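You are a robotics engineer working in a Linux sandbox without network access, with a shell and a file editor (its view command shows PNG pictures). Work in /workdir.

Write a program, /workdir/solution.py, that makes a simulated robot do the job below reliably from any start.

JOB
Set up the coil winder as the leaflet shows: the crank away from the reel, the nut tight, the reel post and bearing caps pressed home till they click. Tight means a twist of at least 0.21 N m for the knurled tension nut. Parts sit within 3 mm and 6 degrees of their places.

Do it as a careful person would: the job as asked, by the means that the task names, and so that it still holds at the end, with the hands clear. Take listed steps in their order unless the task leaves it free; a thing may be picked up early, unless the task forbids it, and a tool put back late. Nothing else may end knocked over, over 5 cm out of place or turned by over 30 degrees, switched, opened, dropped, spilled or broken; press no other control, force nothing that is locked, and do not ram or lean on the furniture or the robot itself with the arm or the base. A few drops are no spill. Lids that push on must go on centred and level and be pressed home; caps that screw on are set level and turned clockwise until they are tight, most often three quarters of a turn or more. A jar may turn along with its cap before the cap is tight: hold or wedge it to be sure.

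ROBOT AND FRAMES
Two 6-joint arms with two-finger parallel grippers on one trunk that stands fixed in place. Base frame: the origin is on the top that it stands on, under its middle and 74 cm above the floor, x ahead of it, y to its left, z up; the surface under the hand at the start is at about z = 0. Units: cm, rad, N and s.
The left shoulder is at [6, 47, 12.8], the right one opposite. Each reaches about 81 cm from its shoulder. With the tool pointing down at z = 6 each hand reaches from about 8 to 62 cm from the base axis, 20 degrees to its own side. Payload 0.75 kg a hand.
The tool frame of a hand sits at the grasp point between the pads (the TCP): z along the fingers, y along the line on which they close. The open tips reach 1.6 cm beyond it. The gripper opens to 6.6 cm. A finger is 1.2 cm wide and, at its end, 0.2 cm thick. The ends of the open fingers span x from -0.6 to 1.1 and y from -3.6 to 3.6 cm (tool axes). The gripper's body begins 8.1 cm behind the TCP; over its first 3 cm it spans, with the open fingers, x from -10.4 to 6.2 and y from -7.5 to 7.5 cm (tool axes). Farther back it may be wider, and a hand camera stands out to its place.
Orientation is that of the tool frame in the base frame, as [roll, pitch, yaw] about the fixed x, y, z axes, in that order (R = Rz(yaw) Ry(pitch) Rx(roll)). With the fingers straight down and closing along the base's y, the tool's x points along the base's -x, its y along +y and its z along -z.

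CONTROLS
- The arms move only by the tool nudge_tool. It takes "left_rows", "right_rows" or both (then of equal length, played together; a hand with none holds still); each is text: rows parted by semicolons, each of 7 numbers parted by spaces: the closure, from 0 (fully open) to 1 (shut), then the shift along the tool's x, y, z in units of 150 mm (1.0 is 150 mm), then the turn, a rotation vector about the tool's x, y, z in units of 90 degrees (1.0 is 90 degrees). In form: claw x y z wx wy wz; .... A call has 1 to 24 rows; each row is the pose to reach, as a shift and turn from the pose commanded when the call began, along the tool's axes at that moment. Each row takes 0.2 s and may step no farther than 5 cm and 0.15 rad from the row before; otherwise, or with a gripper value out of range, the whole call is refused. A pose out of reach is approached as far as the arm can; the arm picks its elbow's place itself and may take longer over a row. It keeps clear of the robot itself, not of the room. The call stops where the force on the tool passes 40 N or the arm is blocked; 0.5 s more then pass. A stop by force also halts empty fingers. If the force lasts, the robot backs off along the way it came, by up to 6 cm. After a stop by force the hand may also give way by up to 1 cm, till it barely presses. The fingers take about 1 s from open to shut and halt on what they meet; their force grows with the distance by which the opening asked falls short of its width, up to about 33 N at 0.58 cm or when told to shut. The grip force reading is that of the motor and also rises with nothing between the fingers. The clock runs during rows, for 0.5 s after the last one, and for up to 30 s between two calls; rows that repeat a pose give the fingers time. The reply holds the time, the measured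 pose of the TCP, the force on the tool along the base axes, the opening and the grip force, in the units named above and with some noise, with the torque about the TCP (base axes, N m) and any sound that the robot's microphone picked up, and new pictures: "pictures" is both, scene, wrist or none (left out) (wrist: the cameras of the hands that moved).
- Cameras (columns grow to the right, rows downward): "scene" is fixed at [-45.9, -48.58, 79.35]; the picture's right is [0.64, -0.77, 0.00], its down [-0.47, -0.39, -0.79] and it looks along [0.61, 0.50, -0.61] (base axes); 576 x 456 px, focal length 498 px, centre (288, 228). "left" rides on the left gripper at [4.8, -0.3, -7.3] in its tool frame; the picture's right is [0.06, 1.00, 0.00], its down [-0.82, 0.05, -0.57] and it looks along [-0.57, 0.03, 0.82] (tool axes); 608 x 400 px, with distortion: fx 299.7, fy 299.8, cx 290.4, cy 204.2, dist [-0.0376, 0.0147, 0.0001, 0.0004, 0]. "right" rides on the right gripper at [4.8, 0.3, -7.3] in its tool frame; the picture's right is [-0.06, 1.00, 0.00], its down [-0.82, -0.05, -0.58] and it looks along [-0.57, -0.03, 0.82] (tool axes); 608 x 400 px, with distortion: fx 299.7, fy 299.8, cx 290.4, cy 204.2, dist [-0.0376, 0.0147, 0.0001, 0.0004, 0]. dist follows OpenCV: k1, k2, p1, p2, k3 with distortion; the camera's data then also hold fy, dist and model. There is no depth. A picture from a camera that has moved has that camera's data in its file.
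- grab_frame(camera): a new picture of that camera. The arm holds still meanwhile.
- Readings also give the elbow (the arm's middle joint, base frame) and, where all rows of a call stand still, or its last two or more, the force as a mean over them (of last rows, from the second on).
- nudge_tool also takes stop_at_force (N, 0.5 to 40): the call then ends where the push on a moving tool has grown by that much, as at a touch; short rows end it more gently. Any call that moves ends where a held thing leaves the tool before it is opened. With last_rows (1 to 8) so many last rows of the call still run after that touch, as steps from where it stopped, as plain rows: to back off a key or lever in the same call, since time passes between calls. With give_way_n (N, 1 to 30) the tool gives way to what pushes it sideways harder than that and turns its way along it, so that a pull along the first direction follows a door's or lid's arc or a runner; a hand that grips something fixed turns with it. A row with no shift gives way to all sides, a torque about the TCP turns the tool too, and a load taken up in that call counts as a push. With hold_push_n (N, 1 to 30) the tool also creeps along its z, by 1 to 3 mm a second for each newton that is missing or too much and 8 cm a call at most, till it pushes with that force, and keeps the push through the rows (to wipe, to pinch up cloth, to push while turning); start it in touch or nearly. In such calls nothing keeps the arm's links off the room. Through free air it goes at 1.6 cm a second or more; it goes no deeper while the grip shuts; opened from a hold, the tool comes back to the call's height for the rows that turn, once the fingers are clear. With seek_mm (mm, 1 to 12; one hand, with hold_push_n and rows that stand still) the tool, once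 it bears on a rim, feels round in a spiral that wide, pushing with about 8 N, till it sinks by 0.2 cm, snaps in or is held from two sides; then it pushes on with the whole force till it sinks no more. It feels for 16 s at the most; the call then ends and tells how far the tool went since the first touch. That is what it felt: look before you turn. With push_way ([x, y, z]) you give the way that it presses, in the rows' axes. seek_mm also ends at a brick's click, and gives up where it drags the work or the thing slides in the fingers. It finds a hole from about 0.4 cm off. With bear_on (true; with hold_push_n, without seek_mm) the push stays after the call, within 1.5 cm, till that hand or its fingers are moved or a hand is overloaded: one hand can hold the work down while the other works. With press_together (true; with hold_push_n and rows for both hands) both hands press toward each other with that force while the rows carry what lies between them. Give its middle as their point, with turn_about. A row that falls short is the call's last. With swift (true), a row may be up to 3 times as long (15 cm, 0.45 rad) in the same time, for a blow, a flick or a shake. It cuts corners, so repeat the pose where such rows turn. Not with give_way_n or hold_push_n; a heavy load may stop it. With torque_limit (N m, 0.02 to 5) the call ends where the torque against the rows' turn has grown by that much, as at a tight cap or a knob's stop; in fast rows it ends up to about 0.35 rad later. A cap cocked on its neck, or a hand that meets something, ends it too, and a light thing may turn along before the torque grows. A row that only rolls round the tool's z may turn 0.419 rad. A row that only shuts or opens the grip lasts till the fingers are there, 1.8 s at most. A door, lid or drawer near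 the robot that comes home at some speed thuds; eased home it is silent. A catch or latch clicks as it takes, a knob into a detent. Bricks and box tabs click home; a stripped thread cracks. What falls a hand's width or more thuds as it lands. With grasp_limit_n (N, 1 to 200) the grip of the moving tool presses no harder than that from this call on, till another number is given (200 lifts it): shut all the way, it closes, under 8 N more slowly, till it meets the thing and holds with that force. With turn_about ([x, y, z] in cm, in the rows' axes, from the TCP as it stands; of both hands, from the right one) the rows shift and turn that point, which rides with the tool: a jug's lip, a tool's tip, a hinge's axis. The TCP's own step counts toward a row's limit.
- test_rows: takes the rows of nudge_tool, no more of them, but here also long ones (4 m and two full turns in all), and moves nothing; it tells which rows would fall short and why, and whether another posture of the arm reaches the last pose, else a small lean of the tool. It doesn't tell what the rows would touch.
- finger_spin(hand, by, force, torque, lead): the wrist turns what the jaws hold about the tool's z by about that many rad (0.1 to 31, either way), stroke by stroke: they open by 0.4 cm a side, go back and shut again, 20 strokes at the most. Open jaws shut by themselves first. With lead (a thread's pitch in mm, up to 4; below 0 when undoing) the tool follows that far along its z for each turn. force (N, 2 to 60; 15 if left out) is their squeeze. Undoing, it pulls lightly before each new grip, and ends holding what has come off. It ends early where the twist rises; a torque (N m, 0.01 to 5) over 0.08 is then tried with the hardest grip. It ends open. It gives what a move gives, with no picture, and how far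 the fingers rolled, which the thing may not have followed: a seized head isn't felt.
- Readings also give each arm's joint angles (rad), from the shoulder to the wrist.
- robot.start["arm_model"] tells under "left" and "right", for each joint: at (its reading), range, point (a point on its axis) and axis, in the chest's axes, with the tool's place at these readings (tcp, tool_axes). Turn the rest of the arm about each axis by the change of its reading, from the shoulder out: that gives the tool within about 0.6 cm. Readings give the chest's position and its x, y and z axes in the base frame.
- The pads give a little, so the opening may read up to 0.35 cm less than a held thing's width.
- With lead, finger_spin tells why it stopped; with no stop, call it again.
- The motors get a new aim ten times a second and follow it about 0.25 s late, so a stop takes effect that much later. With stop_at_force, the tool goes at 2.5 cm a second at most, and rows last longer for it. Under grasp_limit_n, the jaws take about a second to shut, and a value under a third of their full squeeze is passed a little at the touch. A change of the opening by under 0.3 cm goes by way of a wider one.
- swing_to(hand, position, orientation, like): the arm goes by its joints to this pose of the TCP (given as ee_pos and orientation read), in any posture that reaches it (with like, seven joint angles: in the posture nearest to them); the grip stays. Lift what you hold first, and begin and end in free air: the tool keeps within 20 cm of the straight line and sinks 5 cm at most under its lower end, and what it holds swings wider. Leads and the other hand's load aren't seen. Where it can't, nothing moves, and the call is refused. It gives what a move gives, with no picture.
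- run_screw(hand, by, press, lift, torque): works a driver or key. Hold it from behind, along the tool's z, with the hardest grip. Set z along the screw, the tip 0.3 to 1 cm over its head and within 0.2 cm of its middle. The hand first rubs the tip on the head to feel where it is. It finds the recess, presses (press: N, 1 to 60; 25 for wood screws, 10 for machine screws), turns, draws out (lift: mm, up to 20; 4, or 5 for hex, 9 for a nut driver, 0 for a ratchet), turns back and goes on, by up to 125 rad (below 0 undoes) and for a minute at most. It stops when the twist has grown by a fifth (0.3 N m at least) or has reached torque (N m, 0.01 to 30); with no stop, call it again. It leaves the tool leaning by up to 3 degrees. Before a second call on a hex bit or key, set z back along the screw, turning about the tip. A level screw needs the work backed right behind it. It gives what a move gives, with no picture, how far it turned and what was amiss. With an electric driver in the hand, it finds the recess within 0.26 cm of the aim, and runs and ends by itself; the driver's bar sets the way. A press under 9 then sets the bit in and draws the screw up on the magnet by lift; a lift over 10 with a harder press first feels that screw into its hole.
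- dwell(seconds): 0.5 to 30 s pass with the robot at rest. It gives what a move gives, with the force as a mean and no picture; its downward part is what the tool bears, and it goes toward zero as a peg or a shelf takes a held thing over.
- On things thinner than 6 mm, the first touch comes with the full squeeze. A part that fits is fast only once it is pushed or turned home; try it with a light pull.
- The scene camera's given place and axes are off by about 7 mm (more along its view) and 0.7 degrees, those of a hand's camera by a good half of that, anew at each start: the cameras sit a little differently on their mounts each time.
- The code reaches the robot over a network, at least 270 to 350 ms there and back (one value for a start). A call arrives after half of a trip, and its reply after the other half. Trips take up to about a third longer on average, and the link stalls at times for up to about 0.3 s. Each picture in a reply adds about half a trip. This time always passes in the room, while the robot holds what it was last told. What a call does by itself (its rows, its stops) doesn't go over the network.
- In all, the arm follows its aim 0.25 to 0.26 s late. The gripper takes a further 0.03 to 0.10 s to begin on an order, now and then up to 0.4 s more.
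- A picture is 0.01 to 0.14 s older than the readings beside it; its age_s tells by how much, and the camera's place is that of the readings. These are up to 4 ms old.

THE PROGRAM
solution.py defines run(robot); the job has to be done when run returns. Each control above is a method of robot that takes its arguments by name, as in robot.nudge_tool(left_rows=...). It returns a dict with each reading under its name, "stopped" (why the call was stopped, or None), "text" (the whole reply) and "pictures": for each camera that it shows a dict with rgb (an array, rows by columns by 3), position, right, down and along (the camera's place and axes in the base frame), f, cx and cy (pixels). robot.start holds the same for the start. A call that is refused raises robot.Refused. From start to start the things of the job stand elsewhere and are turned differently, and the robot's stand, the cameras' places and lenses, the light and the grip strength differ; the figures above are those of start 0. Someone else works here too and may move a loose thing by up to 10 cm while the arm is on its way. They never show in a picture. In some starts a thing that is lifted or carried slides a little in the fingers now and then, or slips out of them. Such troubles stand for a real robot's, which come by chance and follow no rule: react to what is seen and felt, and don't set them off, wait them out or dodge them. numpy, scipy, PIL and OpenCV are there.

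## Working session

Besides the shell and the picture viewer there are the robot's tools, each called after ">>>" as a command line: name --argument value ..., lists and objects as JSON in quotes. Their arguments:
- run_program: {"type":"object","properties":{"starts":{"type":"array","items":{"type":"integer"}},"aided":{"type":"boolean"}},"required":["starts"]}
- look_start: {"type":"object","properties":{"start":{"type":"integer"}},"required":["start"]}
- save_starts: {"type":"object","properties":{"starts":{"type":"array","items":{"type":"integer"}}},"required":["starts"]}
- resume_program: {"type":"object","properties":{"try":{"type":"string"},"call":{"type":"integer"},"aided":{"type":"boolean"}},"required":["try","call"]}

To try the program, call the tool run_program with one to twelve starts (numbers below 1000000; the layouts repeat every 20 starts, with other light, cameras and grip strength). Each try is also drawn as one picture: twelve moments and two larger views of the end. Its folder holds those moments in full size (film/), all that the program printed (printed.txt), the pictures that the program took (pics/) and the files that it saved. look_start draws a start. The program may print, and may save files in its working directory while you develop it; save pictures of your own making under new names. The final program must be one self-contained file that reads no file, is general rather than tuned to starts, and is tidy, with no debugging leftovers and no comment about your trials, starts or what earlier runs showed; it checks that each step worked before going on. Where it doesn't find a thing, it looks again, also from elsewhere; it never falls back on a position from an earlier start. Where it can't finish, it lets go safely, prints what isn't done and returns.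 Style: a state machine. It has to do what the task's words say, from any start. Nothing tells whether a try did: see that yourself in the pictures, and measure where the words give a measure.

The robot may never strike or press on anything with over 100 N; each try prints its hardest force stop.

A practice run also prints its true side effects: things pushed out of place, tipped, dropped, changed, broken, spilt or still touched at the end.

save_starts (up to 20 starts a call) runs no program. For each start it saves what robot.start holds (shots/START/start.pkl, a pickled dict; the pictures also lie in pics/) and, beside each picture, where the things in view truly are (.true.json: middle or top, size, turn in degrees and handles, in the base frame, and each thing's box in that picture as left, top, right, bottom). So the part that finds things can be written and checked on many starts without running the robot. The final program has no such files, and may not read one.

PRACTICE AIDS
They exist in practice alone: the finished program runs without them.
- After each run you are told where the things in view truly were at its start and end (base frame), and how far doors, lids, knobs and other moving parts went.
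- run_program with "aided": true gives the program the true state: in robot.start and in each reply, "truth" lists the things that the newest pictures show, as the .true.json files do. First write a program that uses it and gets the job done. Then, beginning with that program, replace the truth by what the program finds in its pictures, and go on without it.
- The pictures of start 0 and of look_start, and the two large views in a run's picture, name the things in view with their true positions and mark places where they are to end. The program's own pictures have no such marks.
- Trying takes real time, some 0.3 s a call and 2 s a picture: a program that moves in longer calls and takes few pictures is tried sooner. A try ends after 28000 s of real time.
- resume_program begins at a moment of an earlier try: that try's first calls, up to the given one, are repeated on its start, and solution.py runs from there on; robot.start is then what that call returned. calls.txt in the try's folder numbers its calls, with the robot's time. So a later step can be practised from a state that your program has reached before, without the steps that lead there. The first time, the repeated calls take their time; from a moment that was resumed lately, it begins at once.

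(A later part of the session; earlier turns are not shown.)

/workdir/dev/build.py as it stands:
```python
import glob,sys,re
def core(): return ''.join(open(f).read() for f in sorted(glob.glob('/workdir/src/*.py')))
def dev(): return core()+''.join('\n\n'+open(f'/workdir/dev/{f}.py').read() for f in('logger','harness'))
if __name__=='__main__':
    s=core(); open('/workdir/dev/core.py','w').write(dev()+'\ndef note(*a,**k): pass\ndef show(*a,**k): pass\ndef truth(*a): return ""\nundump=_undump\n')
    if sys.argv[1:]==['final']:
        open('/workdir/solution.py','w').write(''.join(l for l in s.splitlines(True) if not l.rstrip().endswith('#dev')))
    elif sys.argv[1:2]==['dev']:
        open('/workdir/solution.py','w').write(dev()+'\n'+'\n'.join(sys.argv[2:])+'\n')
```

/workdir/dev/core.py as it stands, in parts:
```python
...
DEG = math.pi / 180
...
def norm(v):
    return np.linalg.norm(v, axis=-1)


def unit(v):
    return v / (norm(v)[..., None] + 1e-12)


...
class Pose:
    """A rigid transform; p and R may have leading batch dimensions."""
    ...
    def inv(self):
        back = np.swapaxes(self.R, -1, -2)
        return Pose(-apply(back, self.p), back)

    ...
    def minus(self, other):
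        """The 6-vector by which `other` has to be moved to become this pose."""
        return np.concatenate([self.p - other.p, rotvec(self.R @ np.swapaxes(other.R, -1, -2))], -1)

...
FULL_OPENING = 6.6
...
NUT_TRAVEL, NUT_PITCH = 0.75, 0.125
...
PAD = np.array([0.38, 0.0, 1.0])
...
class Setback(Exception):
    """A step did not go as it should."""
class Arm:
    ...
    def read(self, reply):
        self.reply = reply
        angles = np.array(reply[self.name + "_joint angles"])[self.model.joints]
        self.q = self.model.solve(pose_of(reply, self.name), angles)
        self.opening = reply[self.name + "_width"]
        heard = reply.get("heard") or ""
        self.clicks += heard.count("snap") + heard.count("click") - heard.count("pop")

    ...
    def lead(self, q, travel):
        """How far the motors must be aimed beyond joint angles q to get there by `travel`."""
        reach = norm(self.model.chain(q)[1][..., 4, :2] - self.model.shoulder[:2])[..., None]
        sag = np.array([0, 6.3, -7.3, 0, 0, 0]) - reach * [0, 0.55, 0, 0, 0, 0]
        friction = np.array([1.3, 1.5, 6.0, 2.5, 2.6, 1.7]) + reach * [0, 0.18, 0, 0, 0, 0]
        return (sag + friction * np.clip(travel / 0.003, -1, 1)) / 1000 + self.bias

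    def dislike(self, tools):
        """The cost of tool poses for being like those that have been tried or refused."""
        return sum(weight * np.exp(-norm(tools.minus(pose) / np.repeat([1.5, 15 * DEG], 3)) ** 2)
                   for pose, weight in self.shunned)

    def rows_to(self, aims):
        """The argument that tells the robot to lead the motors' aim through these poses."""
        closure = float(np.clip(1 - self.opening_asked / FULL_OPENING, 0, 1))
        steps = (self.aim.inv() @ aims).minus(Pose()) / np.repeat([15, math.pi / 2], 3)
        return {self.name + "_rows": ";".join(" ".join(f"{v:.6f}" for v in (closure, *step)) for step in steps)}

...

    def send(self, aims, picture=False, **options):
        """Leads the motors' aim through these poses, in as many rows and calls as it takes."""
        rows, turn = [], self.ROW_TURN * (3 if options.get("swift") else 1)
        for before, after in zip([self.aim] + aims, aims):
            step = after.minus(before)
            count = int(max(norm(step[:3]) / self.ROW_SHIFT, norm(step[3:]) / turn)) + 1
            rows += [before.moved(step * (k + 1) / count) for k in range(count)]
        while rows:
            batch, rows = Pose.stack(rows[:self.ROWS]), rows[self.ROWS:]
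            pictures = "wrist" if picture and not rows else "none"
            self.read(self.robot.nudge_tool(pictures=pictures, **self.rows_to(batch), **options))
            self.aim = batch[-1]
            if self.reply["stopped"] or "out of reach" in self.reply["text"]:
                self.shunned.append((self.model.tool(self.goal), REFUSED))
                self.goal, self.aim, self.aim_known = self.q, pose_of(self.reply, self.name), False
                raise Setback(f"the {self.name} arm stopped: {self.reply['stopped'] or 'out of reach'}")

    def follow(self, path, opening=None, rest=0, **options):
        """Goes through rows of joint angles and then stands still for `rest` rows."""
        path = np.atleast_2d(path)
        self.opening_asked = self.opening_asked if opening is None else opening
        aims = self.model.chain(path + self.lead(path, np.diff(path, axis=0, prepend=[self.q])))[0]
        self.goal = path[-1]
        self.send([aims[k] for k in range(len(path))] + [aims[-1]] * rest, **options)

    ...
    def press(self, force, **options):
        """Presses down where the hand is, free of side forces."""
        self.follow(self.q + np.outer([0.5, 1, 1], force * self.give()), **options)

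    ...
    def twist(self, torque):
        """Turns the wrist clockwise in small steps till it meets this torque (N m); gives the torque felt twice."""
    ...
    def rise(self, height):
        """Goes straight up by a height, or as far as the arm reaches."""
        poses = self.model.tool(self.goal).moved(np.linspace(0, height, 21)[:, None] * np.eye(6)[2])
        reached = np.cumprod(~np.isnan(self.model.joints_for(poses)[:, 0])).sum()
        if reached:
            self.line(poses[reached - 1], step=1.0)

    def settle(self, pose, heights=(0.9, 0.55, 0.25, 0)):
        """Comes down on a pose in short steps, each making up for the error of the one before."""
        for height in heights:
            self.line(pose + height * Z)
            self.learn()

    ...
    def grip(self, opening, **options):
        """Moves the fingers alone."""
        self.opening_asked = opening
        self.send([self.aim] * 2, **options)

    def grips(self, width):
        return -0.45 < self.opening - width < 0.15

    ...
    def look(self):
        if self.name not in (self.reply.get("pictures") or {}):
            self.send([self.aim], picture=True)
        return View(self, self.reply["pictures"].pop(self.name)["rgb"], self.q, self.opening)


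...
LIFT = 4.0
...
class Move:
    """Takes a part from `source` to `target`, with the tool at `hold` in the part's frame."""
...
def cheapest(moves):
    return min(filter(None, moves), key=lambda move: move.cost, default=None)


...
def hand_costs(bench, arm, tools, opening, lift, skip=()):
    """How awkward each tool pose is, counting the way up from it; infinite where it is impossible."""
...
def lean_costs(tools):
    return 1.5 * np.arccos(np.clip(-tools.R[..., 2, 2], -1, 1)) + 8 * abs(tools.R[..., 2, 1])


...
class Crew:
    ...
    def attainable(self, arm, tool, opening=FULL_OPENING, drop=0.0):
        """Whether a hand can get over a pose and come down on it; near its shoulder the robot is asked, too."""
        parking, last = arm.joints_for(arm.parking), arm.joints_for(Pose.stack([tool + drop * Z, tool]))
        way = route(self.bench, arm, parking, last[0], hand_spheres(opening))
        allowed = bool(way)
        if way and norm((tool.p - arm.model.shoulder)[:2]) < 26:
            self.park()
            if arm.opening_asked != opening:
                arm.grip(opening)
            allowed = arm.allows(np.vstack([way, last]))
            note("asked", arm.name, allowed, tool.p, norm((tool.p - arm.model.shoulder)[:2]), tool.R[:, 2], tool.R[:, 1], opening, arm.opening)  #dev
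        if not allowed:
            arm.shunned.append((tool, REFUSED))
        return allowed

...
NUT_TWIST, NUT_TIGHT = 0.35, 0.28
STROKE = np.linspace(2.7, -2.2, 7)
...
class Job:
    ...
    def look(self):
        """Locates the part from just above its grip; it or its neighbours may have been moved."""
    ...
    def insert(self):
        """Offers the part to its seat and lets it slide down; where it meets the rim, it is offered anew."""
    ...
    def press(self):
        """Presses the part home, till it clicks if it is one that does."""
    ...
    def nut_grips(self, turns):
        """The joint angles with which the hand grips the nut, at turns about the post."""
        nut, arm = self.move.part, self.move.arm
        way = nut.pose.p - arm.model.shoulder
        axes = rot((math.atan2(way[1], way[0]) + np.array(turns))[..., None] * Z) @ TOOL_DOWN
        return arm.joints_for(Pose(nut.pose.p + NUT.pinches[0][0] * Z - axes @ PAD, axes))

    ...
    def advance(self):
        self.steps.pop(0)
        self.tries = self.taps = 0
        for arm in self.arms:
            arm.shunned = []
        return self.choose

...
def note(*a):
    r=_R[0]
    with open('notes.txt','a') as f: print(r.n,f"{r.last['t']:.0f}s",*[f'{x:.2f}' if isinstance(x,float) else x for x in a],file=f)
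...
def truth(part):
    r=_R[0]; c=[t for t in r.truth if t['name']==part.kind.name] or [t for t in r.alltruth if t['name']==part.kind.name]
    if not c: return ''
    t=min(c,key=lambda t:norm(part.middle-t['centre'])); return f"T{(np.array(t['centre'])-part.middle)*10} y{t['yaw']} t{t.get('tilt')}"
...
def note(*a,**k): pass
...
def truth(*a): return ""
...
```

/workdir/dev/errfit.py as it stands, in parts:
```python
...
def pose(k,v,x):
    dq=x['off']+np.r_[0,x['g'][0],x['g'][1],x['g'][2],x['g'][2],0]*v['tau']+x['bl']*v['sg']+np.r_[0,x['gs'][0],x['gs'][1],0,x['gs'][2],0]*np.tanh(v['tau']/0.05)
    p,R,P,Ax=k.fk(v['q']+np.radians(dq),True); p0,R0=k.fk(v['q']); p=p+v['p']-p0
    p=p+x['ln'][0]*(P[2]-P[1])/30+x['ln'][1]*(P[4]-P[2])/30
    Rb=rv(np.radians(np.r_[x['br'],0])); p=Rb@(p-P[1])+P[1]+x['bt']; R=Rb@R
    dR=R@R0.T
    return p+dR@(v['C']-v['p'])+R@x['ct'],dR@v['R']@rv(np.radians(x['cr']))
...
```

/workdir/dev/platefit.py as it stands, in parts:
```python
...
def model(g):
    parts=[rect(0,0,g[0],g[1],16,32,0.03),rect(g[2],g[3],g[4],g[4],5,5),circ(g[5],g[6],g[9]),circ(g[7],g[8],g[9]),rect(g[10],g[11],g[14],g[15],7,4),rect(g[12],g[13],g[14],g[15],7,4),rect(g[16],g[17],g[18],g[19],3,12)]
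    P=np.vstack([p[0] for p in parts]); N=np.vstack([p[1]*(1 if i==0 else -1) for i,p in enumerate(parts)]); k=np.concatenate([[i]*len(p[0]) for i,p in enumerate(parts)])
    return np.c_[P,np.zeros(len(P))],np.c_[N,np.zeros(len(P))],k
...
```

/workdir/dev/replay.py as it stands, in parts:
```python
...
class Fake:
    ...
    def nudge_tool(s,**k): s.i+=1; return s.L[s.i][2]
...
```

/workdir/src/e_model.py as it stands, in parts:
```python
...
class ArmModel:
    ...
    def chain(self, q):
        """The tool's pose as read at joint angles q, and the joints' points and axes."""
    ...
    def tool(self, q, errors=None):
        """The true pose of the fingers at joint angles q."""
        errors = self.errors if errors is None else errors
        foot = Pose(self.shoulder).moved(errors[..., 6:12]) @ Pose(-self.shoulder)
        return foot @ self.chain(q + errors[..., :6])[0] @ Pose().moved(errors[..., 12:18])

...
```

```bash
cd /workdir && grep -n "WRIST_REACH\s*=\|WRIST_REACH," src/*.py | head -3; cp -r src /tmp/src_bak3; python3 - <<'E'
import sys; sys.path.insert(0,'dev'); from sub import *
C('f_arm','    def rows_to(self, aims):','    def send(self','''    def rows_for(self, steps):
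        """The argument that tells the robot to make these steps from the motors' aim."""
        closure = float(np.clip(1 - self.opening_asked / FULL_OPENING, 0, 1))
        rows = steps / np.repeat([15, math.pi / 2], 3)
        return {self.name + "_rows": ";".join(" ".join(f"{v:.6f}" for v in (closure, *row)) for row in rows)}

    def allows(self, path):
        """Asks the robot whether it would go through rows of joint angles."""
        path = path[::-(len(path) // self.ROWS + 1)][::-1]
        aims = self.model.chain(path + self.lead(path, np.diff(path, axis=0, prepend=[self.q])))[0]
        steps = (self.aim.inv() @ aims).minus(Pose())
        for before, turn in itertools.pairwise(steps[:, 3:]):
            if norm(turn - before) > math.pi:
                turn -= 2 * math.pi * unit(turn)
        return "fall short" not in self.robot.test_rows(**self.rows_for(steps))["text"]

''')
S('f_arm','''            self.read(self.robot.nudge_tool(pictures=pictures, **self.rows_to(batch), **options))
''','''            steps = (self.aim.inv() @ batch).minus(Pose())
            self.read(self.robot.nudge_tool(pictures=pictures, **self.rows_for(steps), **options))
''')
S('f_arm','np.repeat([1.5, 15 * DEG], 3)','np.repeat([0.35, 17 * DEG], 3)')
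S('j_crew','''            allowed = arm.allows(np.vstack([way, last]))
''','''            nearer = tool + 0.1 * unit((arm.model.shoulder - tool.p) * [1, 1, 0])
            allowed = arm.allows(np.vstack([way, last, arm.model.solve_true(nearer, last[1])]))
''')
E
sed -n 1,95p src/e_model.py
```

```text
src/e_model.py:7:WRIST_REACH = 59.6


# ------------------------------------------------------------------- kinematics and calibration

HAND_LENGTH = 20.0
ARM_LENGTH = 60.6
WRIST_REACH = 59.6


def pose_of(reply, hand):
    return Pose(reply[hand + "_ee_pos"], Rotation.from_euler("xyz", reply[hand + "_orientation"]).as_matrix())


class ArmModel:
    """An arm's kinematics as its motors read them, and the errors that give the true pose.

    errors: joint offsets (6), then a shift and turn each of the arm's foot (6) and its tool (6).
    """
    ERROR_SIGMA = np.r_[np.array([1.0, 0.7, 0.7, 3, 2, 2]) * DEG, [0.1] * 3, [0.2 * DEG] * 3,
                        [0.1] * 3, [0.3 * DEG] * 3]

    def __init__(self, start, hand):
        given = start["arm_model"][hand]
        self.joints = [k for k, axis in enumerate(given["axis"]) if any(axis)]
        chest = Pose(start["chest position"], Rotation.from_matrix(np.transpose(start["chest axes"])).as_matrix())
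        self.home = np.array(given["at"])[self.joints]
        self.limits = np.array(given["range"])[self.joints]
        self.points = chest(given["point"])[self.joints]
        self.axes = unit(np.array(given["axis"])[self.joints] @ chest.R.T)
        self.tcp = chest @ Pose(given["tcp"], Rotation.from_matrix(np.transpose(given["tool_axes"])).as_matrix())
        self.shoulder = self.points[1]
        self.signs = np.array([1, 1, 1, 1, 1, 1] if hand == "left" else [-1, 1, 1, -1, 1, -1])
        self.errors = np.zeros(len(self.ERROR_SIGMA))
        picture = start["pictures"][hand]
        axes = Rotation.from_matrix(np.transpose([picture[k] for k in ("right", "down", "along")])).as_matrix()
        self.mount = pose_of(start, hand).inv() @ Pose(picture["position"], axes)

    def chain(self, q):
        """The tool's pose as read at joint angles q, and the joints' points and axes."""
        turns = rot(self.axes * (q - self.home)[..., None])
        link = Pose(np.zeros(q.shape[:-1] + (3,)), np.broadcast_to(np.eye(3), q.shape[:-1] + (3, 3)))
        points, axes = [], []
        for k in range(6):
            points.append(link.p + link.R @ self.points[k])
            axes.append(link.R @ self.axes[k])
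            link = link @ Pose(self.points[k] - turns[..., k, :, :] @ self.points[k], turns[..., k, :, :])
        return link @ self.tcp, np.stack(points, -2), np.stack(axes, -2)

    def tool(self, q, errors=None):
        """The true pose of the fingers at joint angles q."""
        errors = self.errors if errors is None else errors
        foot = Pose(self.shoulder).moved(errors[..., 6:12]) @ Pose(-self.shoulder)
        return foot @ self.chain(q + errors[..., :6])[0] @ Pose().moved(errors[..., 12:18])

    def solve(self, pose, q):
        """The joint angles near q at which the tool is read at `pose`."""
        q = np.broadcast_to(q, pose.p.shape[:-1] + (6,))
        for _ in range(25):
            now, points, axes = self.chain(q)
            miss = pose.minus(now)
            if abs(miss).max() < 1e-5:
                break
            slope = np.concatenate([np.cross(axes, now.p[..., None, :] - points), 20 * axes], -1)
            normal = slope @ np.swapaxes(slope, -1, -2) + 1e-3 * np.eye(6)
            step = np.linalg.solve(normal, slope @ (miss * [1, 1, 1, 20, 20, 20])[..., None])[..., 0]
            q = q + step / np.maximum(1, 2.5 * abs(step[..., :5]).max(-1, keepdims=True))
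        return q

    def joints_for(self, pose):
        """Joint angles that truly bring the fingers to `pose`; NaN where there are none."""
        foot = Pose(self.shoulder).moved(self.errors[6:12]) @ Pose(-self.shoulder)
        pose = foot.inv() @ pose @ Pose().moved(self.errors[12:18]).inv()
        wrist = pose.p - HAND_LENGTH * pose.R[..., 2] - self.shoulder
        near = (norm(wrist) < WRIST_REACH) & (norm(wrist[..., :2]) > 8)
        wrist, pose = wrist[near], pose[near]
        azimuth = np.arctan2(wrist[:, 1], wrist[:, 0])
        bend = np.arccos(norm(wrist) / ARM_LENGTH)
        shoulder, elbow = np.arccos(unit(wrist)[:, 2]) - bend - 0.2, 2 * bend + 0.2
        hand = rot(-(shoulder + elbow)[:, None] * Y) @ rot(-azimuth[:, None] * Z) @ pose.R
        seed = np.c_[-azimuth, shoulder, elbow, -np.arctan2(hand[:, 1, 2], hand[:, 0, 2]),
                     np.arccos(np.clip(hand[:, 2, 2], -1, 1)), -np.arctan2(hand[:, 2, 1], -hand[:, 2, 0])]
        q = np.full(near.shape + (6,), np.nan)
        if near.any():
            q[near] = wrap(self.solve(pose, seed * self.signs) - self.errors[:6])
        within = ((q > self.limits[:, 0] + 0.05) & (q < self.limits[:, 1] - 0.05)).all(-1)
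        within &= (q[..., 4] > 0.12) & (abs(q[..., 3]) < 2)
        return np.where(within[..., None], q, np.nan)


def find_mount(arm, views):
    """Places a hand's camera relative to its fingers, which alone stay sharp in the mean picture."""
    mean = View(arm, np.mean([view.image for view in views], 0, np.float32).round(), views[0].q, FULL_OPENING)
    mean.pose, mean.free = arm.model.mount, np.full(arm.lens.shape, 255, np.uint8)
    outlines = [finger_outline(side, np.mean([view.opening for view in views])) for side in (-1, 1)]
    fingers = Outline([line[k:k + 2] for line in outlines for k in (0, 2, 3)], 0.13)
```

```bash
cd /workdir && python3 - <<'E'
import sys; sys.path.insert(0,'dev'); from sub import *
S('j_crew','''            nearer = tool + 0.1 * unit((arm.model.shoulder - tool.p) * [1, 1, 0])
            allowed = arm.allows(np.vstack([way, last, arm.model.solve_true(nearer, last[1])]))
''','''            allowed = arm.allows(np.vstack([way, last]))
''')
S('h_plan','''EASY_MOVE, EXTRA_MOVE = 3.0, 2.5
''','''# Roomy, tight and shallow grips: the spare opening, how far the hand stays back, and the cost.
GRIPS = [(1.6, 0, 0), (0.7, 0, 0.7), (0.6, 0.45, 1.5)]
EASY_MOVE, EXTRA_MOVE = 3.0, 2.5
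''')
C('h_plan','''        openings = np.minimum(width''','''    return sorted(moves''','''        options = []
        for spare, back, penalty in GRIPS:
            opening, hands = min(width + spare, FULL_OPENING), tools + -back * unit(tools.R[..., 2] * [1, 1, 0.01]) * [1, 1, 0]
            costs = penalty + lean_costs(hands) + hand_costs(bench, arm, hands, opening, LIFT, [part, *skip])
            k = costs.argmin()
            if costs[k] < np.inf:
                options.append(Move(part, arm, sources[k], sources[k].inv() @ hands[k], width, opening, costs[k]))
        moves += filter(None, [cheapest(options)])
''')
S('h_plan','''    cost += 0.05 * roll +''','''    cost += 0.8 * np.maximum(stretch - 57, 0)
    cost += 0.05 * roll +''')
S('h_plan','''        costs = move.cost + lean_costs(tools) + hand_costs(
''','''        askew = abs(np.cross(unit((tools.p - move.arm.model.shoulder) * [1, 1, 0]), tools.R[..., 1])[:, 2])
        costs = move.cost + 0.4 * askew + lean_costs(tools) + hand_costs(
''')
S('k_job','''            if not arm.load and self.move and arm is self.move.arm:
''','''            if not arm.load and arm.opening_asked == 0:
''')
C('k_job','''    def run_nut(self):''','''    def advance(self):''','''    def holds_nut(self):
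        nut, arm = self.move.part, self.move.arm
        return arm.grips(self.move.width) and norm((arm.tool(PAD) - nut.pose.p)[:2]) < 0.35

    def grip_nut(self, force):
        arm = self.move.arm
        arm.settle(arm.model.tool(self.nut_grips(STROKE[0])), (0.4, 0))
        arm.grip(0, grasp_limit_n=force)
        if not self.holds_nut():
            raise Setback("the fingers are not round the nut")

    def wind_back(self, turn):
        """Lets go of the nut at a turn of the hand, and goes back to the start of the stroke."""
        arm = self.move.arm
        arm.press(0)
        arm.grip(self.move.width + 1.4, grasp_limit_n=HARD_GRIP)
        arm.follow(self.nut_grips(np.linspace(turn, STROKE[0], 2 + int(3 * (STROKE[0] - turn)))), swift=True, rest=1)

    def run_nut(self):
        """Runs the nut down by one stroke in a light grip, or till it begins to resist."""
        nut, arm = self.move.part, self.move.arm
        if self.nut_turns * NUT_PITCH > 2 * NUT_TRAVEL:
            print("The nut does not get tight.")
            return self.finish
        self.grip_nut(LIGHT_GRIP)
        for first, last in itertools.pairwise(STROKE):
            arm.follow(self.nut_grips(np.linspace(first, last, 7)[1:]))
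            self.nut_turns += (first - last) / (2 * math.pi)
            nut.pose = self.move.target + min(self.nut_turns * NUT_PITCH, NUT_TRAVEL) * -Z
            note("stroke", self.nut_turns, arm.opening, (arm.q - arm.goal)[5] * 1000, arm.twist_felt, (arm.tool(PAD) - nut.pose.p) * 10, arm.reply[arm.name + "_force"])  #dev
            resists = arm.twist_felt > 0.14 or not self.holds_nut()
            if resists:
                break
        self.wind_back(last)
        return self.tighten if resists or self.nut_turns * NUT_PITCH > NUT_TRAVEL else self.run_nut

    def tighten(self):
        """Twists the nut in the hardest grip, and feels whether it is tight."""
        arm = self.move.arm
        self.grip_nut(HARD_GRIP)
        start = arm.q[5]
        tight = arm.twist(NUT_TWIST) > NUT_TIGHT and self.holds_nut()
        arm.look(); note("twisted", tight, truth(self.move.part), (arm.tool(PAD) - self.move.part.pose.p) * 10)  #dev
        if tight:
            arm.press(12)
        self.wind_back(STROKE[0] - abs(arm.q[5] - start))
        if not tight:
            return self.run_nut
        arm.rise(3.5)
        return self.advance

''')
S('k_job','''NUT_TWIST, NUT_TIGHT = 0.35, 0.28
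''','''NUT_TWIST, NUT_TIGHT = 0.35, 0.28
LIGHT_GRIP, HARD_GRIP = 12, 200
''')
S('k_job','FULL_OPENING), grasp_limit_n=200)','FULL_OPENING), grasp_limit_n=HARD_GRIP)')
E
python3 dev/build.py dev "STOP=lambda j,s:_R[0].last['t']>2400" && cat dev/tplan.py && grep -n "pairwise" src/*.py | head -3; ./py -c "import sys;print(sys.version)"
```

```text
from replay import *
a=sys.argv[1:]
for s in NUM[int(a[0][1:])::2] if a[0][0]=='h' else map(int,a):
    c=core.undump(f'/tmp/A{s}.pkl',None); b=c.bench; arms=c.arms; o=''; b.phantoms=[]
    for x in arms: x.shunned=[]; x.goal=x.joints_for(x.parking)
    for st in LEAFLET:
        for i in range(6):
            t=time.time(); m=cheapest(plan(b,arms,p,st) for p in b.parts if p.kind is st.kind and not p.fitted)
            if not m: o+=f' {st.kind.name[-4:]} NONE;'; break
            x=m.arm; sp=hand_spheres(m.opening); q1=x.joints_for(m.source@m.hold+LIFT*Z); q2=x.joints_for(m.target@m.hold+(st.depth+1.8 if m.to_seat else LIFT-.5)*Z)
            ld=part_spheres(m.part.kind.solid); sp2=np.vstack([hand_spheres(m.width),np.c_[m.hold.inv()(ld[:,:3]),ld[:,3]]])
            r=''.join('' if route(b,x,u,v,w,k) else f'!R{n}' for n,(u,v,w,k) in enumerate([(x.goal,q1,sp,()),(q1,q2,sp2,[m.part]),(q2,x.goal,sp,[m.part])]))
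            if m.cost>2 or not m.to_seat or r: o+=f" {m.part.kind.name[-4:]} {m.arm.name[0]} {m.cost:.1f} {180-(m.source@m.hold).tilt/DEG:.0f}/{180-(m.target@m.hold).tilt/DEG:.0f}{r}"+(f' ({time.time()-t:.0f}s)' if time.time()-t>8 else '')+(';' if m.to_seat else f' ->{m.target.p.round().astype(int)[:2]} t{m.target.tilt/DEG:.0f}')
            m.part.pose=m.target
            if m.to_seat: m.part.fitted=True; break
    print(s,o,flush=True)
src/f_arm.py:77:        for before, turn in itertools.pairwise(steps[:, 3:]):
src/g_bench.py:133:        legs = [(a, b) for a, b in itertools.pairwise([start, *detour, goal]) if b is goal or (a != b).any()]
src/j_crew.py:32:            legs = [route(self.bench, arm, *ends, spheres, skip) for ends in itertools.pairwise(stops)]
3.13.15 (main, Aug  5 2026, 12:25:43) [GCC 15.3.0]
```

```bash
cd /workdir && ls /tmp/A*.pkl | wc -l; (timeout 550 ./py dev/tplan.py h0 > /tmp/p0.txt 2>&1 &) ; timeout 550 ./py dev/tplan.py h1 > /tmp/p1.txt 2>&1; sleep 15; cat /tmp/p0.txt /tmp/p1.txt | cut -c1-420
```

```text
31
0   pin l 2.1 20/20; ller r 2.4 0/0; llar l 4.1 20/20;  cap r 5.2 0/0 ->[ 8 -9] t0
2  ller l 2.8 0/0; ller r 3.3 0/0 ->[14  0] t0 llar l 2.0 0/0; ight l 5.7 10/10 ->[10 -4] t90 ight r 3.2 45/45;  cap l 3.3 0/0 ->[12  0] t0
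5  ller r 2.4 0/0;
10  ller r 2.1 0/0; llar l 3.8 10/10; ight l 4.0 45/45 ->[12  0] t0
17  ller r 2.6 0/0; ller r 2.4 0/0; ight r 50.0 10/10 ->[14 -9] t0 post r 4.4 1/1 ->[ 16 -20] t99 post r 2.2 44/55; disc l 3.8 45/45 (13s);
44  ller r 2.1 0/0; llar l 2.1 0/0;  cap r 2.1 20/20;
48  ller r 2.1 0/0; ller r 2.4 0/0; llar l 2.7 0/0;
51  ller r 2.6 0/0; ller r 2.1 0/0; disc l 2.0 10/10; llar l 2.1 0/0;
54  ller r 2.0 0/0; ller r 3.9 10/10; llar l 2.3 0/0;
56  ller r 2.2 0/0;
42   pin l 2.0 35/55; ller l 2.8 0/0; ller r 3.3 0/0 ->[14  0] t0 llar l 2.0 0/0; ight l 5.7 10/10 ->[10 -4] t90 ight r 3.3 45/45;  cap l 3.3 0/0 ->[12  0] t0
1  llar l 2.0 0/0;  cap r 2.1 20/20;  cap r 2.5 0/0 ->[12 -8] t0
3  llar l 2.2 0/0;  cap r 3.4 0/0 ->[12  0] t0
7  ller r 2.2 0/0; llar l 2.1 0/0;
13   pin l 4.7 35/55; ller r 3.3 0/0 ->[14  0] t0 ight l 4.0 0/0 ->[11  1] t90
19  llar l 3.9 10/10 (9s);  cap r 3.1 10/10;
46  ller r 2.2 0/0 (16s); ller r 4.6 35/35 (12s); llar l 2.1 0/0;
49   pin l 2.9 20/20; ller r 3.6 0/0 (12s) ->[14  8] t0 ller r 3.5 10/10; llar l 2.9 0/0;
52  ller r 3.3 0/0 ->[14  0] t0 llar l 2.3 0/0;
55  ller r 2.5 0/0; llar l 2.5 0/0; ight l 2.5 35/35;
58 
53   pin l 4.7 35/55; ller r 3.3 0/0 ->[14  0] t0 ight l 4.0 0/0 ->[11  1] t90
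```

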